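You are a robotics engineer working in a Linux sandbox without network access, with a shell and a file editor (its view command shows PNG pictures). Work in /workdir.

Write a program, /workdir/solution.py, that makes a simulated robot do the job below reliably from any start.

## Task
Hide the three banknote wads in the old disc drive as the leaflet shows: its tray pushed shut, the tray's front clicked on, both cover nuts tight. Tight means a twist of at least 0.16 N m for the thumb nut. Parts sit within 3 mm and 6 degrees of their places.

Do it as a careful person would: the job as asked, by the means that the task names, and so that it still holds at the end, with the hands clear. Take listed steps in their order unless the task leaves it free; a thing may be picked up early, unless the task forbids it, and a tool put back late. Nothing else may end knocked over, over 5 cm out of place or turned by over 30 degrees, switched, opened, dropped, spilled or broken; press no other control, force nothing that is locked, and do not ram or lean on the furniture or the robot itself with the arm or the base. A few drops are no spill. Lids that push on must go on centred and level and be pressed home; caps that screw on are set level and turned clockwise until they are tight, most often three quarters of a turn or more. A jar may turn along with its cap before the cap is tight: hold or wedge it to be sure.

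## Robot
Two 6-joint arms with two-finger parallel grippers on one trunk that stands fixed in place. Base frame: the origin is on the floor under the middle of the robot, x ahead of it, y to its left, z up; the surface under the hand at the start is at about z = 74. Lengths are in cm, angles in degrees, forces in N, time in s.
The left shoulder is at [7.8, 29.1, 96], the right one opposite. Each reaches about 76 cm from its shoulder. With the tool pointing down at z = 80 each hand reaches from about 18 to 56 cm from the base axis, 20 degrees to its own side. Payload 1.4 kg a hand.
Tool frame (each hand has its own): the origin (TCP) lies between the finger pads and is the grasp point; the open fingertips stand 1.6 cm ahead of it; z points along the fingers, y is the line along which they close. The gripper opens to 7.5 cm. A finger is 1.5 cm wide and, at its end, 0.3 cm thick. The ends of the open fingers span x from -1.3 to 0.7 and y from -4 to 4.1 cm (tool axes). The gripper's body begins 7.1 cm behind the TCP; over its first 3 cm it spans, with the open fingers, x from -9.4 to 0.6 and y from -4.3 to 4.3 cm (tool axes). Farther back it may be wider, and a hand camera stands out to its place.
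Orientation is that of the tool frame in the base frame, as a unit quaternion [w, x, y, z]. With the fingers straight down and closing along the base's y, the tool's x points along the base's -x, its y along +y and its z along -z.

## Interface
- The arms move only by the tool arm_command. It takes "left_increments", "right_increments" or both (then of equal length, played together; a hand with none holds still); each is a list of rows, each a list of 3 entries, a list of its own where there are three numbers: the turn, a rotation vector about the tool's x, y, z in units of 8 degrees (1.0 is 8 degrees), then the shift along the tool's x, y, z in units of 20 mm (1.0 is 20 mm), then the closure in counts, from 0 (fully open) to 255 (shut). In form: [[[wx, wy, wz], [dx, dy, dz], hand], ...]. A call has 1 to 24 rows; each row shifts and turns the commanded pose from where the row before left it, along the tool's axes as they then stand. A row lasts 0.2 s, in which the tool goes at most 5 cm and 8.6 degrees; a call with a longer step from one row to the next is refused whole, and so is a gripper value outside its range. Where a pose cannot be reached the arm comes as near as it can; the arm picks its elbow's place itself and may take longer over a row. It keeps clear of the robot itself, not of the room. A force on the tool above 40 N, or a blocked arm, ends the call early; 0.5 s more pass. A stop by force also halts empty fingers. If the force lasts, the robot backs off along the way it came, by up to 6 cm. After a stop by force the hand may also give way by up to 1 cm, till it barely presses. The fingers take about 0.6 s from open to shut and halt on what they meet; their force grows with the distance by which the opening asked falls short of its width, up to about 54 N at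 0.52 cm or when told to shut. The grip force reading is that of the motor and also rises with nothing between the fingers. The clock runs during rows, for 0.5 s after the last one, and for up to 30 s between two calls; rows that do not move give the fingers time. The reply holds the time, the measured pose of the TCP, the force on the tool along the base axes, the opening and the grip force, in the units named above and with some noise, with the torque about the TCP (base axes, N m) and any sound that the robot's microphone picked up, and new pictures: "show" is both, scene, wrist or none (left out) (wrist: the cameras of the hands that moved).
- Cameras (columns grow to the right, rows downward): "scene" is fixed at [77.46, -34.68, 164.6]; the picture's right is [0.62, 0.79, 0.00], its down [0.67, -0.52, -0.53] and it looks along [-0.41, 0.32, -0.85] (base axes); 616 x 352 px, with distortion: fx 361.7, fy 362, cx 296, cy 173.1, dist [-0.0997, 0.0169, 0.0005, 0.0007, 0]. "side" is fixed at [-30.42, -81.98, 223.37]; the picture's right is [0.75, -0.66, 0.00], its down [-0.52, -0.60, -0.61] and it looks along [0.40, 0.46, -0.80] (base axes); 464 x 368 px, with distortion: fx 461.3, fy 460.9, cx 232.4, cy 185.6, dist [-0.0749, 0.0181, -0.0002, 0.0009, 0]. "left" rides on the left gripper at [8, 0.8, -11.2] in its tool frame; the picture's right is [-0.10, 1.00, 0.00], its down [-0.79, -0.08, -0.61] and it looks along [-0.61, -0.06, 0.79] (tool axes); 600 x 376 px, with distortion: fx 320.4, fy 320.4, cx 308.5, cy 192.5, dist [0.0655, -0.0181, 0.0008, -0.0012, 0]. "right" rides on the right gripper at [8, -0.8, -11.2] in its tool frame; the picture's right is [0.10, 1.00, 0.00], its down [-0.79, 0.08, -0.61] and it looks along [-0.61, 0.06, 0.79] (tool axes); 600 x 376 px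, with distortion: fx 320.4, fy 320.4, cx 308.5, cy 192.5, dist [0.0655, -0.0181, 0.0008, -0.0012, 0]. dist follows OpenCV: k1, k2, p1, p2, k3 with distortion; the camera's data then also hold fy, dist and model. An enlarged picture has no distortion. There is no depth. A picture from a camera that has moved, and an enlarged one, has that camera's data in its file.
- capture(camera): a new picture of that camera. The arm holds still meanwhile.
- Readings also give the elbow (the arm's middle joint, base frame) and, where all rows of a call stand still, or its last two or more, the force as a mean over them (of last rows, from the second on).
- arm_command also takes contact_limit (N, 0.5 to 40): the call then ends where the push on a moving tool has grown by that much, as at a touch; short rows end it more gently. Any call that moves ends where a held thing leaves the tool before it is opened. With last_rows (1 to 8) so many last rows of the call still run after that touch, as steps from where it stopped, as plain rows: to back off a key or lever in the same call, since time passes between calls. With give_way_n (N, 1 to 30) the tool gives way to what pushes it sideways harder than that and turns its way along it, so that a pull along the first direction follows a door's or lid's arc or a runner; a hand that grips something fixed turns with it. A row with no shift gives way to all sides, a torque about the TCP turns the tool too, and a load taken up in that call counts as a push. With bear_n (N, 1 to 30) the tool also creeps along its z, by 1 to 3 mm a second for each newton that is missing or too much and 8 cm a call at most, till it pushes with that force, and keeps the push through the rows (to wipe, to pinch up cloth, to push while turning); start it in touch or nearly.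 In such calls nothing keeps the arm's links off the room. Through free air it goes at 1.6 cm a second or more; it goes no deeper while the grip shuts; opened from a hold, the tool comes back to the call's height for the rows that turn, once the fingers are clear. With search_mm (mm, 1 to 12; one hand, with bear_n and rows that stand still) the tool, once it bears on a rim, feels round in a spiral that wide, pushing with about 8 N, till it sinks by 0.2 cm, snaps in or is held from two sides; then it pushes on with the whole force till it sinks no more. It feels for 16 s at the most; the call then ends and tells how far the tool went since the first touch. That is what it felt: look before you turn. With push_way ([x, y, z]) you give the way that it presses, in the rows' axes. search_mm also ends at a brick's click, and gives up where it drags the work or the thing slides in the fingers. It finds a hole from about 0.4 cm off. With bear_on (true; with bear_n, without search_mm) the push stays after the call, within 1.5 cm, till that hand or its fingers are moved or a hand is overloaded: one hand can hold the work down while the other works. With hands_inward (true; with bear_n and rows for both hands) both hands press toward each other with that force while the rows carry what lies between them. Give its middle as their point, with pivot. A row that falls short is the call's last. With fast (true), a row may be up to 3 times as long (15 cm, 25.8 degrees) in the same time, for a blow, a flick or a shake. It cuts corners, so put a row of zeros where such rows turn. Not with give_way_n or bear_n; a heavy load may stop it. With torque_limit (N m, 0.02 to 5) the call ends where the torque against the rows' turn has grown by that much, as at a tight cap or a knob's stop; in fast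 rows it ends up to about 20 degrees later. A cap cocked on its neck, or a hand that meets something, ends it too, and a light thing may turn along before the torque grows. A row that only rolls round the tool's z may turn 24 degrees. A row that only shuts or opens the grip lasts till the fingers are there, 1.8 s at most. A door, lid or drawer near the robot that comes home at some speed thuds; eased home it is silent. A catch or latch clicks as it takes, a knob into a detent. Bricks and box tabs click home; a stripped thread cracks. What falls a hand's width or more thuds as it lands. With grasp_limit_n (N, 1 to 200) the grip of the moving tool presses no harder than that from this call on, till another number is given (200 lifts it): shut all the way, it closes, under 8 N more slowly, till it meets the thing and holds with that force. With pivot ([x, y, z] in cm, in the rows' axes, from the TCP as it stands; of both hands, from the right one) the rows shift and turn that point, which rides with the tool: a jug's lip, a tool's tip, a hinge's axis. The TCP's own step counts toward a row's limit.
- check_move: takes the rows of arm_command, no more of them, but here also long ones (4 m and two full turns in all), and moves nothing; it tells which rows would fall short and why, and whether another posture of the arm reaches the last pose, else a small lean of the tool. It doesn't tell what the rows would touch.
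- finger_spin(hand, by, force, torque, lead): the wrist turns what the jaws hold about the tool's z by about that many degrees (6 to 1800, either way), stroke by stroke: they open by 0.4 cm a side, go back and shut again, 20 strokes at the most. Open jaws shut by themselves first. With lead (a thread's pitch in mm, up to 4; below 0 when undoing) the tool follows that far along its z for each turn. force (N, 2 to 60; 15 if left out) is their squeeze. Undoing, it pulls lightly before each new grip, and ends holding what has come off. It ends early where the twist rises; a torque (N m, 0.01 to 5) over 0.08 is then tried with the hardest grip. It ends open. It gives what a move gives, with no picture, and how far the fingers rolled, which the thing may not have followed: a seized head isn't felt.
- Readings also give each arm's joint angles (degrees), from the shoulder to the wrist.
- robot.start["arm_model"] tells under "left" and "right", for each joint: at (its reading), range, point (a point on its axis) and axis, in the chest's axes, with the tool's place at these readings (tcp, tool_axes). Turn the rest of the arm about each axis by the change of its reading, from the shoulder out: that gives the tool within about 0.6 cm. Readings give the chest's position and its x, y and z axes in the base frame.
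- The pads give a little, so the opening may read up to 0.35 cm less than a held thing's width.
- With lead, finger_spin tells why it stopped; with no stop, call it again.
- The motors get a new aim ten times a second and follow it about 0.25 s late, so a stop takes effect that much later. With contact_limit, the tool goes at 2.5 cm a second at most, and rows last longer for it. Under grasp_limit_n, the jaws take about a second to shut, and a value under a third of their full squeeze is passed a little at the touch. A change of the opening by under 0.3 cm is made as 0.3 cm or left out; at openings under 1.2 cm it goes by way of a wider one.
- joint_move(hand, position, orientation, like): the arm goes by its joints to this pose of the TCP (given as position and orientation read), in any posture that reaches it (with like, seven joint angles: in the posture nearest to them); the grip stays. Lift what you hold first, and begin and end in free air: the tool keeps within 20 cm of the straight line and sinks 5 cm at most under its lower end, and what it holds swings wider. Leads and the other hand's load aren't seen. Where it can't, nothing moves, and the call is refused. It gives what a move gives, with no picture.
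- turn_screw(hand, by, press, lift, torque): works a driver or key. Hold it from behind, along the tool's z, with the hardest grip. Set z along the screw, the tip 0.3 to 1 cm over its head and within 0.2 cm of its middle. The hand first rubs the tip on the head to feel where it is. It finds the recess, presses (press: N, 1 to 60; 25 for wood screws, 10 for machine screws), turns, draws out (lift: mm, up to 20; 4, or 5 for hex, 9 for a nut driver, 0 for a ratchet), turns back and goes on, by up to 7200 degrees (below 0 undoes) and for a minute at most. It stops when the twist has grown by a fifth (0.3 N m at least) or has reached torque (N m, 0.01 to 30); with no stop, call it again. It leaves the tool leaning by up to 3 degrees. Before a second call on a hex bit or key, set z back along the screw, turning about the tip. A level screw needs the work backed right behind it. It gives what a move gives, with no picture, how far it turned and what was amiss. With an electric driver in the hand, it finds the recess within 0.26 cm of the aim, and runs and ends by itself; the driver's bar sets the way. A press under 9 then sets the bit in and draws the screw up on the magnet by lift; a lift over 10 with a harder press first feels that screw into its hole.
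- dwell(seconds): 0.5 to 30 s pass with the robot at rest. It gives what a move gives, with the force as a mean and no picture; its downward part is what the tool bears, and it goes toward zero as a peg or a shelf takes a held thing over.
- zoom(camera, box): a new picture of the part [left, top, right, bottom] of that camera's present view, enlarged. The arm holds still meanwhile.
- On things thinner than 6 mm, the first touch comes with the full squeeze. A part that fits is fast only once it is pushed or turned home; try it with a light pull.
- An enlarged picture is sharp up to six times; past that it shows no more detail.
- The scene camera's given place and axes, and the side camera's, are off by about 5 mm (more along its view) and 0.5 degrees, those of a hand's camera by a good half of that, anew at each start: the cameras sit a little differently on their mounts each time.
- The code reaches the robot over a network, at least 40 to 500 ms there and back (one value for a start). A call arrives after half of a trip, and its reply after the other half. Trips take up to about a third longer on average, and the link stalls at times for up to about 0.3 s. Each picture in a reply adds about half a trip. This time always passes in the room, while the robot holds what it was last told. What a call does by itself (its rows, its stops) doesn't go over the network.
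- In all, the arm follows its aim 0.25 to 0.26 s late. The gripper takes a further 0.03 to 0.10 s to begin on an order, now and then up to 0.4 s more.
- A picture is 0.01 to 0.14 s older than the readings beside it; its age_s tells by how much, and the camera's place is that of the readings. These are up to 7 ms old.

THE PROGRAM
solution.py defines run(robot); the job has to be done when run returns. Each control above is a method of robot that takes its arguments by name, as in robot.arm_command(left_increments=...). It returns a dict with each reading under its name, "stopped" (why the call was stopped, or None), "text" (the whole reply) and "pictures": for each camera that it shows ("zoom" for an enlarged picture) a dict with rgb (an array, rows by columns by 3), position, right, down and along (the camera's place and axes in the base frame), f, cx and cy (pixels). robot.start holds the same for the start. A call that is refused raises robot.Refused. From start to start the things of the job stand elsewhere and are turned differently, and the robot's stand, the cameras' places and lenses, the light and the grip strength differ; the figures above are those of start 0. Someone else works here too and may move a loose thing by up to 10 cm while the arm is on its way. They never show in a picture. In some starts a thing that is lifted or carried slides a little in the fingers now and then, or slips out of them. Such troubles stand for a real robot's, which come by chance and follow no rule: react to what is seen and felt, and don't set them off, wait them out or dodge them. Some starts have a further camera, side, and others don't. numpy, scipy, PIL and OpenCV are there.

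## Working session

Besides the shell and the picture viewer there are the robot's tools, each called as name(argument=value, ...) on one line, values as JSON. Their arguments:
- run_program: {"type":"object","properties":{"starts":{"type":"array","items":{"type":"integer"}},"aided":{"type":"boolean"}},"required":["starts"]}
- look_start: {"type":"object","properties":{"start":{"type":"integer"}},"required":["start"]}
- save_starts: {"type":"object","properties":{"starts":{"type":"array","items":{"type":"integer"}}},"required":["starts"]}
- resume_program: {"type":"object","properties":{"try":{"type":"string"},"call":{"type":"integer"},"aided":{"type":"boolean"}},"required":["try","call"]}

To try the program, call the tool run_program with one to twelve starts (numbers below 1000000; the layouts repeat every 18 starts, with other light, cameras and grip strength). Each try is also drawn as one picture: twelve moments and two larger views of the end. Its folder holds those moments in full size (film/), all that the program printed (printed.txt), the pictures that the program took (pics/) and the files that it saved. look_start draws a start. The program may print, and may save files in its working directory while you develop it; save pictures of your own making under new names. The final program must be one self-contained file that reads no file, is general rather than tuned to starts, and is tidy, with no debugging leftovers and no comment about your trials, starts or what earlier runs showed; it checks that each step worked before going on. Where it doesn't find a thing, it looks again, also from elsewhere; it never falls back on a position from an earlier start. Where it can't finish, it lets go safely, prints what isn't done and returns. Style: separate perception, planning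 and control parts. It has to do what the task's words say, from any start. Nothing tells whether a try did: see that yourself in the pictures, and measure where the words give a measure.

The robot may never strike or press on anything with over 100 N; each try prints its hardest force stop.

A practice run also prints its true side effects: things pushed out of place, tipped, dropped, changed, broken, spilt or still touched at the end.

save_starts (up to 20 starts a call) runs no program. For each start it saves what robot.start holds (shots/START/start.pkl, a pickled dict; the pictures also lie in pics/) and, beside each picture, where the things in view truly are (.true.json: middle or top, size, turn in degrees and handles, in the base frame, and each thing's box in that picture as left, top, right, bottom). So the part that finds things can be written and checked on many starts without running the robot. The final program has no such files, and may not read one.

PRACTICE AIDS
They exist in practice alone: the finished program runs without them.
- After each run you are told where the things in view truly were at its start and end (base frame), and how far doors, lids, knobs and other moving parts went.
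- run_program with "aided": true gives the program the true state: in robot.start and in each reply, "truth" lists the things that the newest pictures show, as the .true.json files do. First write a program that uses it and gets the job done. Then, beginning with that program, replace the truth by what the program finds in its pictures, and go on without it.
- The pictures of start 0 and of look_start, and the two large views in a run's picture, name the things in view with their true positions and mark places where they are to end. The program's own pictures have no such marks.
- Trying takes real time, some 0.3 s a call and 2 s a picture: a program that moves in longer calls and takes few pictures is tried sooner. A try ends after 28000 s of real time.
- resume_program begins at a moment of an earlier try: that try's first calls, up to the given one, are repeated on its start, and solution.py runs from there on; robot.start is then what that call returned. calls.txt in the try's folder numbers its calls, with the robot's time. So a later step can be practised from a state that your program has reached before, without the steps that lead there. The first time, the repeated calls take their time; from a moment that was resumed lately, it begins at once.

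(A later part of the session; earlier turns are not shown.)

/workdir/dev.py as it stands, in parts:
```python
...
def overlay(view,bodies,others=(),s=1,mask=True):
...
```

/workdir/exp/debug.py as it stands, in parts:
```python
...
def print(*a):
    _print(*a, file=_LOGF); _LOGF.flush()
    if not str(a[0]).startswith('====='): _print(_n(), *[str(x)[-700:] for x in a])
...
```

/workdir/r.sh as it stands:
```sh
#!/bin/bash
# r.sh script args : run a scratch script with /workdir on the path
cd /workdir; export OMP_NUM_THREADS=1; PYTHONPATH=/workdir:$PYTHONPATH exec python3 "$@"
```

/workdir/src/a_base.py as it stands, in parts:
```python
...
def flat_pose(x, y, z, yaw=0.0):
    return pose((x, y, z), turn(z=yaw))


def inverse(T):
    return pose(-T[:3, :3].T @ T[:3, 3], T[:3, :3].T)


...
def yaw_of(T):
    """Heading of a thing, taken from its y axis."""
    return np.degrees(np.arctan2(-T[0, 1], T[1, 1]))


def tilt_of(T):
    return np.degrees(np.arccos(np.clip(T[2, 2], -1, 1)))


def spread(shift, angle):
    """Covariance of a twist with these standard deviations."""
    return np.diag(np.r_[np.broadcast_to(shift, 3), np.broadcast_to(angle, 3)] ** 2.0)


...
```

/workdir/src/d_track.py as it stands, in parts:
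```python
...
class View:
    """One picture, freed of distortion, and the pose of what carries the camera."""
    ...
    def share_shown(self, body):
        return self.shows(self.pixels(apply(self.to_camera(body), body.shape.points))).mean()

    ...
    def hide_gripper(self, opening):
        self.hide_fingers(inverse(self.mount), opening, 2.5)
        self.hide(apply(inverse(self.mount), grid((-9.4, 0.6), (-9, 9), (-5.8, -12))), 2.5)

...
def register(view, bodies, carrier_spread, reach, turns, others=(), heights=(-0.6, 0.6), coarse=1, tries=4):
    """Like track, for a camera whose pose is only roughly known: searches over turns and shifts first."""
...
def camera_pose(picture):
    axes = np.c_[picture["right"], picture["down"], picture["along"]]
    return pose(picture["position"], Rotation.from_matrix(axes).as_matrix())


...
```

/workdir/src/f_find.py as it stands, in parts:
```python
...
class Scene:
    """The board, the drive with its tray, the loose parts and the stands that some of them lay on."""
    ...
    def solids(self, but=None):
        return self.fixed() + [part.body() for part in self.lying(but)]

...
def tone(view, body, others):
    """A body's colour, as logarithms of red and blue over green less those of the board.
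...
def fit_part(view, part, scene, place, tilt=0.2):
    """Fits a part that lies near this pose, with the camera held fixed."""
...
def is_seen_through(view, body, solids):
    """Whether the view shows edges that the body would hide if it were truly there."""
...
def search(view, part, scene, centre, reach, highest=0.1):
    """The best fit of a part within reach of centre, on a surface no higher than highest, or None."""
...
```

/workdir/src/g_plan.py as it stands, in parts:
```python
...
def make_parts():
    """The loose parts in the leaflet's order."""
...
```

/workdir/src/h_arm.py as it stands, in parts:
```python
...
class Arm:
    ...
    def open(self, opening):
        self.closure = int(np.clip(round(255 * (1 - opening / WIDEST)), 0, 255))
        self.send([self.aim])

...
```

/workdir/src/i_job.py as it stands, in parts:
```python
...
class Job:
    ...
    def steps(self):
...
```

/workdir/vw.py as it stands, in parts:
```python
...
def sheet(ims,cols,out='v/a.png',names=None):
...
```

```bash
cd /workdir; cut -c1-260 runs/048_start131/log.txt
```

```text
   0  find_board 
   1  find_board  -> [52.75 -4.78 74.80 y0.6 t0.0] (1) 
   1  look left 0.74 [-0.77  2.17 -0.24 -0.68  0.12 -0.66] 
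   1  look right 0.70 [-0.62  2.83 -0.23  1.32 -4.73  1.31] 
===== 0 finding the parts call 1 cpu 4
   1  survey 
   1    view_from [[-18.   1.   0.] [-18.  37.   0.] [ -6.   1.   0.] [ -6.  37.   0.]] [-25.37  19.    33.43] (left)
   3      look left 0.76 [-0.01 -0.08 -0.04 -0.13  0.21 -0.25] 
   3    view_from  -> View (2) 
   3    view_from [[-18. -40.   0.] [-18.  -4.   0.] [ -6. -40.   0.] [ -6.  -4.   0.]] [-25.37 -22.    33.43] (right)
   5      look right 0.78 [-0.22 -0.08 -0.1   0.08 -0.18  0.21] 
   5    view_from  -> View (2) 
   5    find (View View View View) cover Scene (-3.50 -3) (20 42) -> True (0) ('[1.99 25.12 -0.02 y-0.0 t0.0]', array([ 0.21, -0.24], dtype=float32))
   5    find (View View View View) circuit card Scene (-3.50 -3) (20 42) -> False (0) ('None', None)
   5    find (View View View View) thick wad Scene (-3.50 -3) (20 42) -> True (0) ('[-13.04 32.40 -0.00 y9.3 t0.0]', array([ 0.07, -0.56], dtype=float32))
   5    find (View View View View) thick wad Scene (-3.50 -3) (20 42) -> True (0) ('[-11.84 19.62 0.00 y-126.3 t0.0]', array([ 0.2 , -0.48], dtype=float32))
   5    find (View View View View) slim wad Scene (-3.50 -3) (20 42) -> True (0) ('[-11.02 -33.02 0.61 y-0.2 t0.0]', array([ 0.28, -0.37], dtype=float32))
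   5    find (View View View View) tray front Scene (-3.50 -3) (20 42) -> True (0) ('[-14.21 -0.02 0.77 y-180.0 t0.0]', array([ 0.15, -0.28], dtype=float32))
   5    find (View View View View) thumb nut Scene (-3.50 -3) (20 42) -> True (0) ('[-12.32 -15.42 -0.00 y0.0 t0.0]', array([ 0.38, -1.14], dtype=float32))
   5    find (View View View View) thumb nut Scene (-3.50 -3) (20 42) -> True (0) ('[-14.05 -19.48 -0.00 y0.0 t0.0]', array([ 0.5 , -1.19], dtype=float32))
   5    view_from [[-4.  1.  0.] [-4. 37.  0.] [ 8.  1.  0.] [ 8. 37.  0.]] [-11.37  19.    33.43] (left)
   7      look left 0.92 [-0.08  0.03  0.05  0.14  0.03 -0.17] wad:0.25/1 cover:0.96/136
   7    view_from  -> View (2) 
   7    view_from [[ -4. -40.   0.] [ -4.  -4.   0.] [  8. -40.   0.] [  8.  -4.   0.]] [-11.37 -22.    33.43] (right)
   7    view_from [[ -4. -40.   0.] [ -4.  -4.   0.] [  8. -40.   0.] [  8.  -4.   0.]] [-18.64 -22.    29.49] (right)
   9      look right 0.82 [-0.   -0.14 -0.05  0.02  0.17 -0.08] cover:0.11/2
   9    view_from  -> View (2) 
   9    find (View View) circuit card Scene (-3.50 -3) (20 42) -> True (0) ('[3.90 -33.47 0.70 y-0.1 t0.0]', array([-0.43, -0.59], dtype=float32))
===== 1 first thick wad into its pocket call 9 cpu 80
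   9  seat thick wad
   9    fetch thick wad
   9      transfer thick wad -> (<left p0 h-0 w5.08> [-11.00 15.00 0.00 y30.0 t0.0] False) (0) 
   9      pick thick wad <left p0 h-0 w5.08>
  13        look left 0.83 [ 0.07  0.13 -0.06  0.22  0.3  -0.08] wad:0.96/106[-11.83 19.67 -0.02 y-126.2 t0.0] wad:0.88/17 front:0.53/3 cover:0.90/35
  13        round_up_strays 
  13        round_up_strays  -> False (0) 
  15        look left 0.83 [-0.03 -0.05 -0.02 -0.02  0.1  -0.24] wad:0.96/107[-11.83 19.68 -0.03 y-126.2 t0.0] wad:0.90/24 cover:0.86/34
  15        round_up_strays 
  15        round_up_strays  -> False (0) 
  16        settle [-11.83 19.68 3.50 y-126.2 t180.0] 0.15 -> None (0) [ 0.03  0.1   0.02  0.09 -0.05  0.33]
  18        look left 0.78 [ 0.02 -0.02 -0.01 -0.06 -0.02 -0.1 ] wad:0.93/107[-11.84 19.68 -0.03 y-126.2 t0.1] wad:0.89/22 cover:0.78/34
  18        round_up_strays 
  18        round_up_strays  -> False (0) 
  20        settle [-11.84 19.68 1.70 y-126.2 t179.9] 0.09 2.00 -> None (2) [-0.02 -0.07  0.07  0.06 -0.09 -0.08]
  21        shut 15 -> None (1) (5.04, 15.8)
  23        look left 0.76 [-0.02  0.07 -0.06  0.12  0.07  0.16] wad*:0.89/69[-11.61 19.54 2.52 y-125.9 t0.4] wad:0.90/25 cover:0.91/37
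  23      pick  -> True (14) 
  23      set_down thick wad [-11.00 15.00 0.00 y30.0 t0.0]
  26        look left 0.76 [ 0.03  0.14 -0.    0.25  0.08  0.21] wad*:0.80/69[-11.14 14.98 2.03 y30.3 t0.2] wad:0.81/50 front:0.50/13 cover:0.76/7
  27        settle [-10.98 15.00 2.61 y29.8 t179.7] 0.15 4.12 3 -> None (1) [-0.   -0.03 -0.3   0.1   0.2  -0.01]
  36        lower [-10.98 15.00 1.66 y29.8 t179.7] 0 0.50 -> 0.14 (9) [-0.01  0.13 -0.14 -0.01 -0.17  0.35]
  36        release thick wad [-11.00 15.00 0.00 y30.0 t0.0]
  39        look left 0.82 [ 0.04  0.02  0.02 -0.02 -0.04  0.05] wad:0.96/106[-10.94 14.89 -0.03 y29.6 t0.2] wad:0.79/65 front:0.34/11 cover:0.88/19
  39      transfer thick wad -> (<right p20 h-0 w5.08> [0.00 -4.40 0.22 y-0.0 t0.0] True) (0) 
  39      pick thick wad <right p20 h-0 w5.08>
  42        look right 0.83 [ 0.02 -0.3  -0.16 -0.39  0.24  0.07] wad:0.94/104[-10.93 14.89 -0.04 y29.7 t0.1] wad:0.77/91 cover:0.94/63
  42        round_up_strays 
  42        round_up_strays  -> False (0) 
  44        look right 0.81 [ 0.08 -0.1   0.03 -0.04 -0.05 -0.09] wad:0.92/108[-10.93 14.92 -0.06 y29.7 t0.1] wad:0.72/75 cover:0.94/53
  44        round_up_strays 
  44        round_up_strays  -> False (0) 
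  46        settle [-11.25 14.73 3.60 y29.7 t160.0] 0.15 -> None (1) [-0.06 -0.09 -0.   -0.09  0.04 -0.13]
  48        look right 0.77 [-0.07  0.04 -0.03 -0.    0.06  0.1 ] wad:0.89/108[-10.91 14.92 -0.07 y29.7 t0.1] wad:0.67/63 front:0.74/6 cover:0.89/33
  48        round_up_strays 
  48        round_up_strays  -> False (0) 
  50        settle [-11.24 14.73 1.79 y29.7 t160.0] 0.09 2.00 -> None (2) [-0.01 -0.04 -0.09  0.12 -0.31 -0.03]
  51        shut 15 -> None (1) (5.04, 12.9)
  53        look right 0.78 [ 0.   -0.07 -0.08 -0.14  0.02  0.04] wad*:0.79/75[-10.97 14.83 2.09 y29.8 t0.7] wad:0.74/82 cover:0.91/29
  53      pick  -> True (14) 
  53    fetch  -> [0.00 -4.40 0.22 y-0.0 t0.0] (44) 
  53    insert thick wad [0.00 -4.40 0.22 y-0.0 t0.0] 0.17
  53      line_up thick wad [0.00 -4.40 0.22 y-0.0 t0.0]
  55        look right 0.79 [ 0.02  0.1   0.11  0.25 -0.2   0.19] wad*:0.86/75[-0.11 -4.34 3.40 y-0.2 t0.3] cover:0.21/7
  56        settle [-0.37 -4.39 4.33 y-0.1 t160.3] 0.15 4.12 3 -> None (1) [ 0.12 -0.08 -0.15  0.09 -0.2   0.11]
  57        look right 0.78 [-0.01 -0.05  0.   -0.06  0.01 -0.13] wad*:0.84/75[-0.11 -4.36 2.56 y-0.1 t0.1]
  58        settle [-0.37 -4.39 2.99 y-0.1 t160.4] 0.15 4.12 3 -> None (1) [ 0.09 -0.04 -0.3   0.05 -0.05 -0.17]
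  59        look right 0.74 [-0.    0.03 -0.01  0.02 -0.07  0.01] wad*:0.81/75[-0.09 -4.34 1.37 y0.2 t0.1]
  62        settle [-0.37 -4.39 2.99 y-0.1 t160.3] 0.06 4.12 -> None (3) [ 0.04 -0.04  0.01  0.02  0.1  -0.08]
  63        look right 0.73 [-0.02  0.01 -0.    0.01 -0.01  0.02] wad*:0.81/75[-0.02 -4.37 1.17 y0.1 t0.1]
  69      lower [-0.38 -4.39 2.05 y-0.2 t160.3] 4.12 -> 0.01 (6) [ 0.01 -0.02 -0.01  0.08 -0.12  0.01]
  69    insert  -> True (16) 
  69    release thick wad [0.00 -4.40 0.22 y-0.0 t0.0]
  71    trace right thick wad
  72      look right 0.83 [ 0.02 -0.07 -0.01 -0.07 -0.02 -0.13] wad:0.96/102[0.01 -4.39 0.16 y-0.1 t0.1]
  72  clear_hands 
end 73 cpu 84 MB 234
```

```bash
cd /workdir; ls runs/048_start131/pics | grep png | tr '\n' ' '; head -44 runs/048_start131/calls.txt | tr '\n' ';'; cat runs/047_start131/pics/049_left.json; cat src/d_track.py
```

```text
000_left.png 000_right.png 000_scene.png 000_side.png 001_scene.png 004_left.png 006_right.png 010_left.png 012_right.png 018_left.png 021_left.png 024_left.png 030_left.png 035_left.png 051_left.png 055_right.png 058_right.png 063_right.png 069_right.png 071_right.png 074_right.png 076_right.png 081_right.png 091_right.png 1 0.2 s capture;2 6.3 s arm_command;3 7.3 s arm_command;4 10.5 s arm_command;5 11.6 s arm_command;6 44.3 s arm_command;7 45.5 s arm_command;8 48.1 s arm_command;9 49.1 s arm_command;10 56.2 s arm_command;11 61.9 s arm_command;12 65.3 s arm_command;13 66.3 s arm_command;14 68.2 s arm_command;15 69.3 s arm_command;16 70.8 s arm_command;17 72.0 s arm_command;18 73.0 s arm_command;19 74.2 s arm_command;20 75.2 s arm_command;21 77.4 s arm_command;22 79.0 s arm_command;23 80.0 s arm_command;24 86.1 s arm_command;25 91.1 s arm_command;26 92.1 s arm_command;27 93.4 s arm_command;28 94.4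 s arm_command;29 95.4 s arm_command;30 96.4 s arm_command;31 97.5 s arm_command;32 98.5 s arm_command;33 99.5 s arm_command;34 100.5 s arm_command;35 101.5 s arm_command;36 102.5 s arm_command;37 104.1 s arm_command;38 106.1 s arm_command;39 107.1 s arm_command;40 112.5 s arm_command;41 117.7 s arm_command;42 118.7 s arm_command;43 120.6 s arm_command;44 121.6 s arm_command;{"position": [35.2, 3.94, 90.86], "right": [-0.4305, 0.9026, 0.011], "down": [0.7138, 0.3329, 0.6162], "along": [0.5525, 0.2731, -0.7875], "f": 320.4, "cx": 308.5, "cy": 192.5, "fy": 320.4, "dist": [0.0655, -0.0181, 0.0008, -0.0012, 0], "model": "radial", "age_s": 0.021}
# ======================================================================================================================
# Perception
# ======================================================================================================================

FIXED = spread(1e-3, 1e-3)


class Body:
    """A shape with a pose, in the world or (when held) in the hand. With a spread, a fit may move it."""

    def __init__(self, shape, place=None, spread=None, held=False):
        self.shape, self.spread, self.held = shape, spread, held
        self.pose = np.eye(4) if place is None else place
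        self.match, self.seen, self.doubt = 0.0, 0.0, spread

    @property
    def evidence(self):
        return (self.match - 0.45) * self.seen

    def corners(self):
        return apply(self.pose, self.shape.corners)

    def edges(self, view, scene):
        """The outline points that the view should show, with the colour step expected across each."""
        to_camera = view.to_camera(self)
        points, strides, outs = self.shape.outline(inverse(to_camera)[:3, 3])
        local = apply(to_camera, points)
        shown = (local[:, 2] > 3) & view.shows(view.pixels(local))
        local, points, strides, outs = local[shown], points[shown], strides[shown], outs[shown]
        rays = unit(local)
        across = unit(np.cross(rays, strides @ to_camera[:3, :3].T))
        across *= np.sign((across * (outs @ to_camera[:3, :3].T)).sum(1, keepdims=True))
        probes = [rays + across * offset / view.focal[0] for offset in (-0.01, -1.3, 1.3)]
        depth, colour = view.cast(scene, unit(np.vstack(probes)), self)
        on_edge, inside, outside = colour.reshape(3, -1, 3)
        contrast = (outside - inside) / (outside + inside + 30)
        keep = abs(depth[:len(rays)] + view.FAVOUR - np.linalg.norm(local, axis=1)) < 0.12
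        keep &= (np.linalg.norm(contrast, axis=1) > 0.13) & (abs(on_edge - inside).sum(1) < 1)
        grey = contrast.mean(1, keepdims=True)
        hue = np.linalg.norm(contrast - grey, axis=1, keepdims=True)
        coloured = hue > 0.7 * abs(grey)
        contrast = unit(np.stack([contrast - 0.85 * grey * coloured, contrast - grey * (~coloured & (hue > 0.13))], 1))
        if self.shape is NUT:
            contrast[np.isfinite(view.cast([self], unit(probes[2]))[0])] = unit(np.outer(SIDES[::-1], np.ones(3)))
        return Edges(self, points[keep], strides[keep], outs[keep], contrast[keep])


class Fingers(Body):
    """The two dark fingers, as the camera of their own hand sees them."""

    def __init__(self, opening, spread):
        super().__init__(None, None, spread, held=True)
        self.opening = opening

    def edges(self, view, scene):
        points, strides, outs = [], [], []
        for side in SIDES:
            outline = (FINGER_OUTLINE + (0, self.opening / 2, 0)) * (1, side, 1)
            for start, end in zip(outline, outline[1:]):
                count = max(1, int(np.linalg.norm(end - start) / 0.2))
                for share in (np.arange(count) + 0.5) / count:
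                    points.append(start + (end - start) * share)
                    strides.append((end - start) / count * 2)
                    outs.append(side * unit(np.cross(points[-1] - view.mount[:3, 3], end - start)))
        return Edges(self, np.array(points), np.array(strides), np.array(outs), unit(np.ones((len(points), 2, 3))))


class View:
    """One picture, freed of distortion, and the pose of what carries the camera."""

    FAVOUR = 0.15

    def __init__(self, picture, carrier, mount=None):
        self.focal = np.array([picture["f"], picture.get("fy", picture["f"])])
        self.centre = np.array([picture["cx"], picture["cy"]])
        self.rgb = picture["rgb"].astype(np.float32)
        self.usable = np.ones(self.rgb.shape[:2], np.uint8)
        if picture.get("dist") is not None:
            lens = np.array([[self.focal[0], 0, self.centre[0]], [0, self.focal[1], self.centre[1]], [0, 0, 1]])
            source = cv2.initUndistortRectifyMap(lens, np.array(picture["dist"]), None, lens,
                                                 self.usable.shape[::-1], cv2.CV_32FC1)
            self.rgb = cv2.remap(self.rgb, *source, cv2.INTER_CUBIC, borderMode=cv2.BORDER_REPLICATE)
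            self.usable = cv2.erode(cv2.remap(self.usable, *source, cv2.INTER_NEAREST), np.ones((5, 5)))
        self.smooth = cv2.GaussianBlur(np.maximum(self.rgb, 0), (0, 0), 0.7)
        self.carrier, self.mount = carrier, np.eye(4) if mount is None else mount
        self.doubt, self.maps, self.smaller = None, None, {}

    @property
    def camera(self):
        return self.carrier @ self.mount

    def reduced(self, factor):
        """The same view with fewer pixels."""
        if factor <= 1:
            return self
        if factor not in self.smaller:
            height, width = np.array(self.usable.shape) // factor
            rgb, usable = (cv2.resize(image[:height * factor, :width * factor], (width, height),
                                      interpolation=cv2.INTER_AREA) for image in (self.rgb, self.usable))
            (f, fy), (cx, cy) = self.focal / factor, (self.centre + 0.5) / factor - 0.5
            self.smaller[factor] = View({"rgb": rgb, "f": f, "fy": fy, "cx": cx, "cy": cy}, self.carrier, self.mount)
            self.smaller[factor].usable = usable
        self.smaller[factor].carrier = self.carrier
        return self.smaller[factor]

    def pixels(self, local):
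        return np.clip(local[..., :2] / np.maximum(local[..., 2:], 1e-3), -3, 3) * self.focal + self.centre

    def to_camera(self, body):
        return inverse(self.mount if body.held else self.camera) @ body.pose

    def sample(self, pixels):
        return cv2.remap(self.smooth, pixels.astype(np.float32), None, cv2.INTER_LINEAR)

    def shows(self, pixels):
        column, row = np.round(pixels[..., 0]).astype(int), np.round(pixels[..., 1]).astype(int)
        height, width = self.usable.shape
        inside = (column > 1) & (column < width - 2) & (row > 1) & (row < height - 2)
        return inside & (self.usable[row * inside, column * inside] > 0)

    def share_shown(self, body):
        return self.shows(self.pixels(apply(self.to_camera(body), body.shape.points))).mean()

    def hull(self, local, margin=0.0):
        """A mask of the hull of these points (camera axes)."""
        mask, local = np.zeros_like(self.usable), local[local[:, 2] > 0.3]
        if len(local) > 2:
            outline = cv2.convexHull(np.round(self.pixels(local)).astype(np.int32))
            cv2.fillConvexPoly(mask, outline, 1)
            cv2.polylines(mask, [outline], True, 1, max(1, int(2 * margin * self.focal[0] / 320)))
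        return mask

    def likeness(self, earlier, body):
        """How well the fine detail on a held body agrees with that in an earlier view of the same camera."""
        mask = self.hull(apply(self.to_camera(body), body.shape.points)) & self.usable & earlier.usable
        mask = cv2.erode(mask, np.ones((9, 9))) > 0
        now, before = (unit((cv2.GaussianBlur(image, (0, 0), 0.8) - cv2.GaussianBlur(image, (0, 0), 2.0))[mask].ravel())
                       for image in (np.log(self.smooth + 8), np.log(earlier.smooth + 8)))
        return now @ before

    def hide(self, local, margin):
        self.usable[self.hull(local, margin) > 0] = 0

    def hide_fingers(self, to_camera, opening, margin):
        for side, k in itertools.product(SIDES, range(len(FINGER_SECTIONS) - 1)):
            self.hide(apply(to_camera, finger_points(opening, side, FINGER_SECTIONS[k:k + 2, 0])), margin)

    def hide_gripper(self, opening):
        self.hide_fingers(inverse(self.mount), opening, 2.5)
        self.hide(apply(inverse(self.mount), grid((-9.4, 0.6), (-9, 9), (-5.8, -12))), 2.5)

    def hide_other_hand(self, tool, opening):
        self.hide_fingers(inverse(self.camera) @ tool, opening, 8)
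        self.hide(apply(inverse(self.camera) @ tool, grid(np.linspace(-9.4, 0.6, 5), (-5, 0, 5), np.linspace(-6, -30, 7))), 8)

    def cast(self, bodies, rays, favoured=None):
        """Depth and colour along each ray.

        A favoured body shows even where it has sunk a little into another, but the drive not through its snug cover.
        """
        depth, colour = np.full(len(rays), np.inf), np.tile(np.array(TABLE, float), (len(rays), 1))
        for body in bodies:
            back = inverse(self.to_camera(body))
            distance, found = body.shape.cast(back[:3, 3], rays @ back[:3, :3].T)
            covers = body.shape is COVER and favoured is not None and favoured.shape is DRIVE
            distance = distance - self.FAVOUR * (2 if covers else body is favoured)
            nearer = distance < depth
            depth[nearer], colour[nearer] = distance[nearer], found[nearer]
        return depth, colour

    def colours(self, body, points, scene):
        """The colours at these points of a body, and which of the points can be seen."""
        local = apply(self.to_camera(body), points)
        pixels = self.pixels(local)
        free = self.cast(scene, unit(local))[0] > np.linalg.norm(local, axis=1) - 0.15
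        return self.sample(pixels[None])[0], self.shows(pixels) & free

    def scan(self, edges, shifts):
        """How well the edges fit, at a coarse scale, after each of these shifts (camera axes)."""
        self.maps = self.maps or EdgeMaps(self)
        total, weights = np.zeros(len(shifts), np.float32), 5.0
        for e in edges:
            _, normals, weight = e.in_picture(self)
            for k, point in enumerate(apply(self.to_camera(e.body), e.points)):
                total += self.maps.strength(self.pixels(point + shifts), normals[k], e.contrast[k, 0]) * weight[k]
            weights += weight.sum()
        return total / weights


class EdgeMaps:
    """For each direction and colour step, how strong an edge lies near each place of a view."""

    CELL, UNSEEN = 3, 0.08

    def __init__(self, view):
        self.usable, self.maps = view.usable > 0, {}
        level = cv2.blur(view.smooth, (7, 7)) + 15
        self.slopes = [cv2.Sobel(view.smooth, cv2.CV_32F, *way) / 4 / level for way in ((1, 0), (0, 1))]

    def strength(self, pixels, normal, contrast):
        key = (round(np.arctan2(normal[1], normal[0]) * 8 / np.pi) % 16, *np.round(contrast * 2.2))
        if key not in self.maps:
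            gx, gy = (cv2.transform(slope, np.float32([unit(np.array(key[1:]))])) for slope in self.slopes)
            c, s = np.float32([np.cos(key[0] * np.pi / 8), np.sin(key[0] * np.pi / 8)])
            strength = np.maximum(gx * c + gy * s - 1.5 * abs(gy * c - gx * s) - 0.03, 0)
            strength = np.where(self.usable, strength / (strength + 0.12), np.float32(self.UNSEEN))
            strength = cv2.blur(cv2.dilate(strength, np.ones((self.CELL, self.CELL))), (self.CELL, self.CELL))
            self.maps[key] = np.pad(strength[1::self.CELL, 1::self.CELL], 1, constant_values=self.UNSEEN)
        coarse = self.maps[key]
        cells = np.clip((pixels + 0.5) / self.CELL + 1, 0, np.subtract(coarse.shape[::-1], 1)).astype(int)
        return coarse[cells[:, 1], cells[:, 0]]


class Edges:
    """Outline points of a body, each with the stride to the next, the way out and the colour step that way.

    Two steps are given for each, since shade and the gleam of metal may turn the brightness round.
    """

    def __init__(self, body, points, strides, outs, contrast):
        self.body, self.points, self.strides, self.outs, self.contrast = body, points, strides, outs, contrast

    def thinned(self, count):
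        keep = slice(None, None, len(self.points) // count + 1)
        return Edges(self.body, self.points[keep], self.strides[keep] * keep.step, self.outs[keep], self.contrast[keep])

    def in_picture(self, view):
        """Pixels, outward normals and weights of the points."""
        to_camera = view.to_camera(self.body)
        pixels = view.pixels(apply(to_camera, self.points))
        along = (view.pixels(apply(to_camera, self.points + self.strides * 0.1)) - pixels) * 10
        normals = unit(along[:, ::-1] * (1, -1))
        out = view.pixels(apply(to_camera, self.points + self.outs * 0.01)) - pixels
        normals *= np.where((out * normals).sum(1, keepdims=True) < 0, -1, 1)
        return pixels, normals, np.minimum(1.0, np.linalg.norm(along, axis=1) / 6)

    def search(self, view, reach):
        """Finds the edge across each point. Returns the found pixels, the normals and a weight for each."""
        pixels, normals, weights = self.in_picture(view)
        if not len(pixels):
            return pixels, normals, weights
        span = np.arange(-int(2 * reach) - 3, int(2 * reach) + 4)
        line = pixels[:, None] + normals[:, None] * span[:, None]
        sideways = normals[:, None, ::-1] * (1.2, -1.2)
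        profile = sum(view.sample(line + sideways * k) for k in (-1, 0, 1)) / 3
        level = cv2.blur(profile, (9, 1), borderType=cv2.BORDER_REPLICATE)[:, 1:-1] + 15
        slope = (profile[:, 2:] - profile[:, :-2]) * view.shows(line)[:, 1:-1, None]
        sharp = (slope @ self.contrast.transpose(0, 2, 1)).max(2)
        strength = (slope / level @ self.contrast.transpose(0, 2, 1)).max(2)[:, 1:-1]
        left, middle, right = sharp[:, :-2], sharp[:, 1:-1], sharp[:, 2:]
        peak = (middle >= left) & (middle > right) & (strength > 0.05) & (middle > 4)
        score = peak * strength / (strength * peak + 0.25) * np.exp(-0.5 * (span[2:-2] / reach) ** 2)
        best = (np.arange(len(pixels)), score.argmax(1))
        offset = span[2:-2][best[1]] + (right - left)[best] / np.maximum(2 * (2 * middle - left - right)[best], 1e-6)
        found = peak[best] * np.minimum(1.0, strength[best] / 0.2)
        return pixels + normals * (offset * peak[best])[:, None], normals, weights * found


def track(view, bodies, carrier_spread, reaches=(8, 5, 3, 2, 1.5), others=(), expected=None):
    """Fits the camera's carrier and all movable bodies to the edges in a view; others only hide things.

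    expected holds the poses that the spreads refer to, carrier first, if the fit is to begin elsewhere.
    """
    scene = [body for body in (*bodies, *others) if body.shape is not None]
    movable = [body for body in bodies if body.spread is not None]
    expected = expected or [view.carrier] + [body.pose for body in movable]
    weights = [np.linalg.inv(s) for s in [carrier_spread] + [body.spread for body in movable]]
    size = 6 * len(expected)
    for number, reach in enumerate(reaches):
        if number % 2 == 0:
            edges = [body.edges(view, scene) for body in bodies]
        found = [e.search(view, reach) for e in edges]
        for softness in (1.0, 0.6, 0.4):
            H, g = np.zeros((size, size)), np.zeros(size)
            for k, now in enumerate([view.carrier] + [body.pose for body in movable]):
                H[6 * k:6 * k + 6, 6 * k:6 * k + 6] = weights[k]
                g[6 * k:6 * k + 6] = weights[k] @ twist_between(now, expected[k])
            for e, (targets, normals, weight) in zip(edges, found):
                to_camera = view.to_camera(e.body)
                local = apply(to_camera, e.points)
                miss = ((targets - view.pixels(local)) * normals).sum(1)
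                pull = normals * view.focal / local[:, 2:]
                pull = np.c_[pull, -(pull * local[:, :2]).sum(1) / local[:, 2]]
                in_camera = np.c_[pull, np.radians(np.cross(local, pull))]
                J = np.zeros((len(miss), size))
                if not e.body.held:
                    J[:, :6] = -in_camera @ adjoint(inverse(view.mount))
                if e.body.spread is not None:
                    k = 6 * movable.index(e.body) + 6
                    J[:, k:k + 6] = in_camera @ adjoint(to_camera)
                weight = weight / (1 + (miss / (reach * softness)) ** 2) ** 2 / (1.0 + 0.4 * reach) ** 2
                H += J.T @ (J * weight[:, None])
                g += J.T @ (miss * weight)
            step = np.linalg.solve(H, g)
            view.carrier = moved(view.carrier, step[:6])
            for k, body in enumerate(movable, 1):
                body.pose = moved(body.pose, step[6 * k:6 * k + 6])
    doubt = np.linalg.inv(H)
    view.doubt = doubt[:6, :6]
    for k, body in enumerate(movable, 1):
        body.doubt = doubt[6 * k:6 * k + 6, 6 * k:6 * k + 6]
    for e, (targets, normals, weight) in zip(edges, found):
        pixels, _, full = e.in_picture(view)
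        close = np.exp(-0.5 * (((targets - pixels) * normals).sum(1) / (0.6 + view.focal[0] / 800)) ** 2)
        e.body.seen = full.sum()
        e.body.match = (weight * close).sum() / (full.sum() + 2)
    return overall_match(bodies)


def overall_match(bodies):
    return sum(body.match * body.seen for body in bodies) / (sum(body.seen for body in bodies) + 5)


def peaks(scores, places, count, apart):
    """Indices of the best scores whose places lie apart from each other."""
    found, scores = [], np.array(scores, float)
    while len(found) < count and scores.max() > 0:
        found.append(scores.argmax())
        scores[np.linalg.norm(places - places[found[-1]], axis=1) < apart] = 0
    return found


def register(view, bodies, carrier_spread, reach, turns, others=(), heights=(-0.6, 0.6), coarse=1, tries=4):
    """Like track, for a camera whose pose is only roughly known: searches over turns and shifts first."""
    prior, places = view.carrier, [body.pose for body in bodies]
    expected = [prior] + [body.pose for body in bodies if body.spread is not None]
    small = view.reduced(coarse)
    edges = [body.edges(small, [*bodies, *others]) for body in bodies]
    points = np.vstack([apply(e.body.pose, e.points) for e in edges])
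    if len(points) < 10:
        return 0.0
    middle = np.median(points, axis=0)
    step = 3 * np.linalg.norm(middle - view.camera[:3, 3]) / small.focal[0]
    shifts = grid(steps(reach, step), steps(reach, step), heights)
    guesses = []
    for angle in turns:
        small.carrier = pose(middle, turn(z=angle)) @ pose(-middle) @ prior
        scores = small.scan(edges, -shifts @ small.camera[:3, :3])
        guesses += [(scores[k], shifted(small.carrier, shifts[k])) for k in peaks(scores, shifts[:, :2], 2, 2.5 * step)]

    def fit(on, guess, reaches):
        on.carrier = guess
        for body, place in zip(bodies, places):
            body.pose = place
        return track(on, bodies, carrier_spread, reaches, others, expected), on.carrier

    fits = [fit(small, guess, (7, 5, 3, 2)) for _, guess in sorted(guesses, key=lambda g: -g[0])[:tries]]
    return fit(view, max(fits, key=lambda f: f[0])[1], (5, 3, 2, 1.5))[0]


def camera_pose(picture):
    axes = np.c_[picture["right"], picture["down"], picture["along"]]
    return pose(picture["position"], Rotation.from_matrix(axes).as_matrix())


def find_mount(picture, mount, opening):
    """The camera's true place on the hand, from where it sees the fingers, and how well they match."""
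    view = View(picture, np.eye(4), mount)
    fingers = Fingers(opening, spread(0.5, 0.35))
    shifts = grid(steps(1.1, 0.1), steps(1.1, 0.1), steps(1.4, 0.2))
    scores = view.scan([fingers.edges(view, [])], shifts)
    fits = []
    for k in peaks(scores, shifts, 3, 0.35):
        fingers.pose = pose(mount[:3, :3] @ shifts[k])
        match = track(view, [fingers], spread(1, 1), (5, 3, 2, 1.5), expected=[view.carrier, np.eye(4)])
        fits.append((inverse(fingers.pose) @ mount, match))
    return max(fits, key=lambda f: f[1])
```

```bash
cd /workdir; cat > v/p4.py <<'E'
from dev import *
from PIL import Image
R=pickle.load(open('runs/048_start131/rec.pkl','rb'));C=R['check'][1]
f=lambda T:f'[{T[0,3]:.2f} {T[1,3]:.2f} {T[2,3]:.2f} y{yaw_of(T):.1f} t{tilt_of(T):.1f}]'
def load(n):
    p=json.load(open(f'runs/047_start131/pics/{n}.json'));p['rgb']=np.array(Image.open(f'runs/047_start131/pics/{n}.png').convert('RGB'));return p
ims=[]
for n in sys.argv[1:]:
    arm=n.split('_')[1];p=load(n)
    L=min((L for L in R['log'] if L['arm']==arm and L['k']>=0),key=lambda L:np.abs(camera_pose(R['calls'][L['k']][2]['pictures'][arm])-camera_pose(p)).sum())
    q=R['calls'][L['k']][2]['pictures'][arm]
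    S=Scene(make_parts())
    for pt,s in zip(S.parts,C['parts']): vars(pt).update(s)
    cam=L['carrier']@L['mount']@inverse(camera_pose(q))@camera_pose(p)
    v=View(p,cam@inverse(L['mount']),L['mount']);v.hide_gripper(7.5 if n>'05' or n<'025' else 5.8)
    w=S.parts[0];print(n,L['n'],'stored',w.tone,f(w.pose))
    print(' reg',register(v,S.solids(w),spread(1.5,3),4,steps(6,3),heights=(-2,0,2),coarse=2,tries=5))
    b=fit_part(v,w,S,flat_pose(-13.5,21.4,0,30))
    b=fit_part(v,w,S,flat_pose(-11,15,0,30)) if b.match<.5 else b
    print(' ',f(b.pose),'%.2f %.0f'%(b.match,b.seen),'%.2f'%v.share_shown(b),tone(v,b,S.solids(w)),is_seen_through(v,b,S.solids(w)))
    r=search(v,w,S,np.array((-12,20)),12,5.5);print('  search',r and f(r.pose))
    ims.append(overlay(v,S.solids(w)+[b]))
sheet(ims,3)
E
./r.sh v/p4.py 004_left 018_left 029_left 034_left 049_left 053_right 059_left 062_left 065_left
```

```text
Traceback (most recent call last):
  File "/workdir/v/p4.py", line 10, in <module>
    L=min((L for L in R['log'] if L['arm']==arm and L['k']>=0),key=lambda L:np.abs(camera_pose(R['calls'][L['k']][2]['pictures'][arm])-camera_pose(p)).sum())
  File "/workdir/v/p4.py", line 10, in <lambda>
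    L=min((L for L in R['log'] if L['arm']==arm and L['k']>=0),key=lambda L:np.abs(camera_pose(R['calls'][L['k']][2]['pictures'][arm])-camera_pose(p)).sum())
                                                                                               ~~~~~~~~~~~~~~~~~~~~~~~~~~~~~~~~~^^^^^
KeyError: 'left'
```

View /workdir/v/a.png

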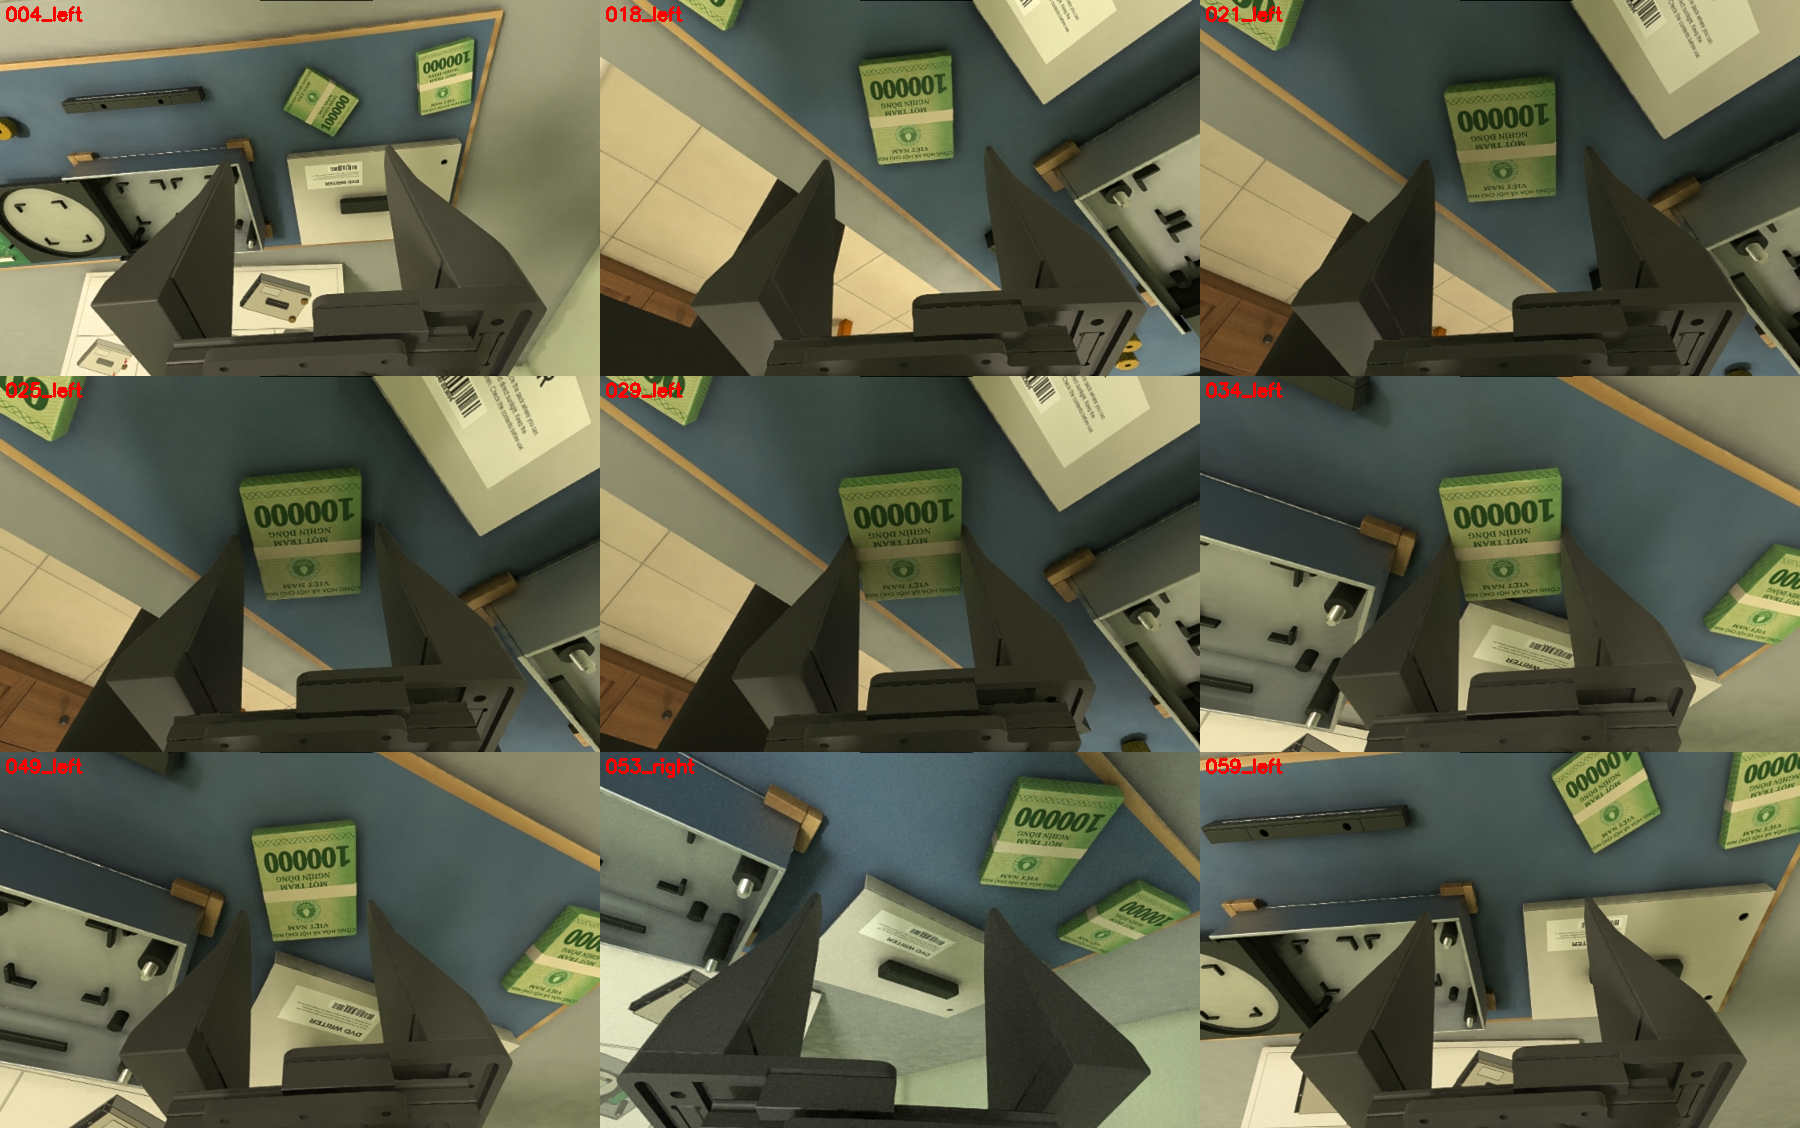

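```bash
cd /workdir; sed -i "s/L\['k'\]>=0),key/L['n']>1),key/" v/p4.py; ./r.sh v/p4.py 004_left 018_left 029_left 034_left 049_left 053_right 059_left 062_left 065_left
```

```text
004_left 3 stored [ 0.2  -0.48] [-11.84 19.62 0.00 y-126.3 t0.0]
 reg 0.7847840535816655
  [-11.40 14.86 -0.00 y31.5 t0.0] 0.03 69 1.00 [-0.04 -0.07] False
  search None
018_left 13 stored [ 0.2  -0.48] [-11.84 19.62 0.00 y-126.3 t0.0]
 reg 0.760858617240894
  [-11.42 14.86 0.00 y31.3 t0.0] 0.03 88 0.86 [-0.01 -0.01] False
  search None
029_left 23 stored [ 0.2  -0.48] [-11.84 19.62 0.00 y-126.3 t0.0]
 reg 0.7187475411592622
  [-10.85 15.43 -0.00 y33.8 t0.0] 0.10 85 0.79 [-0.   -0.13] False
  search None
034_left 26 stored [ 0.2  -0.48] [-11.84 19.62 0.00 y-126.3 t0.0]
 reg 0.6964818349956575
  [-10.94 15.38 -0.00 y29.4 t0.0] 0.37 107 1.00 [ 0.07 -0.57] False
  search None
049_left 39 stored [ 0.2  -0.48] [-11.84 19.62 0.00 y-126.3 t0.0]
 reg 0.7737065243033939
  [-10.97 14.96 -0.03 y29.9 t0.0] 0.93 106 1.00 [ 0.1  -0.62] False
  search None
053_right 42 stored [ 0.2  -0.48] [-11.84 19.62 0.00 y-126.3 t0.0]
 reg 0.7804816841773349
  [-13.68 21.74 -0.01 y29.7 t0.0] 0.59 107 1.00 [ 0.11 -0.61] False
  search None
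059_left 39 stored [ 0.2  -0.48] [-11.84 19.62 0.00 y-126.3 t0.0]
 reg 0.82217662057778
  [-14.23 21.44 -0.01 y29.7 t0.0] 0.94 81 0.78 [ 0.1  -0.57] False
  search None
062_left 3 stored [ 0.2  -0.48] [-11.84 19.62 0.00 y-126.3 t0.0]
 reg 0.7797232599002736
  [-14.22 21.47 -0.00 y29.7 t0.0] 0.87 76 0.91 [ 0.09 -0.56] False
  search None
065_left 3 stored [ 0.2  -0.48] [-11.84 19.62 0.00 y-126.3 t0.0]
 reg 0.8080041606766619
  [-14.26 21.47 -0.00 y29.7 t0.0] 0.76 78 1.00 [ 0.09 -0.57] False
  search None
```

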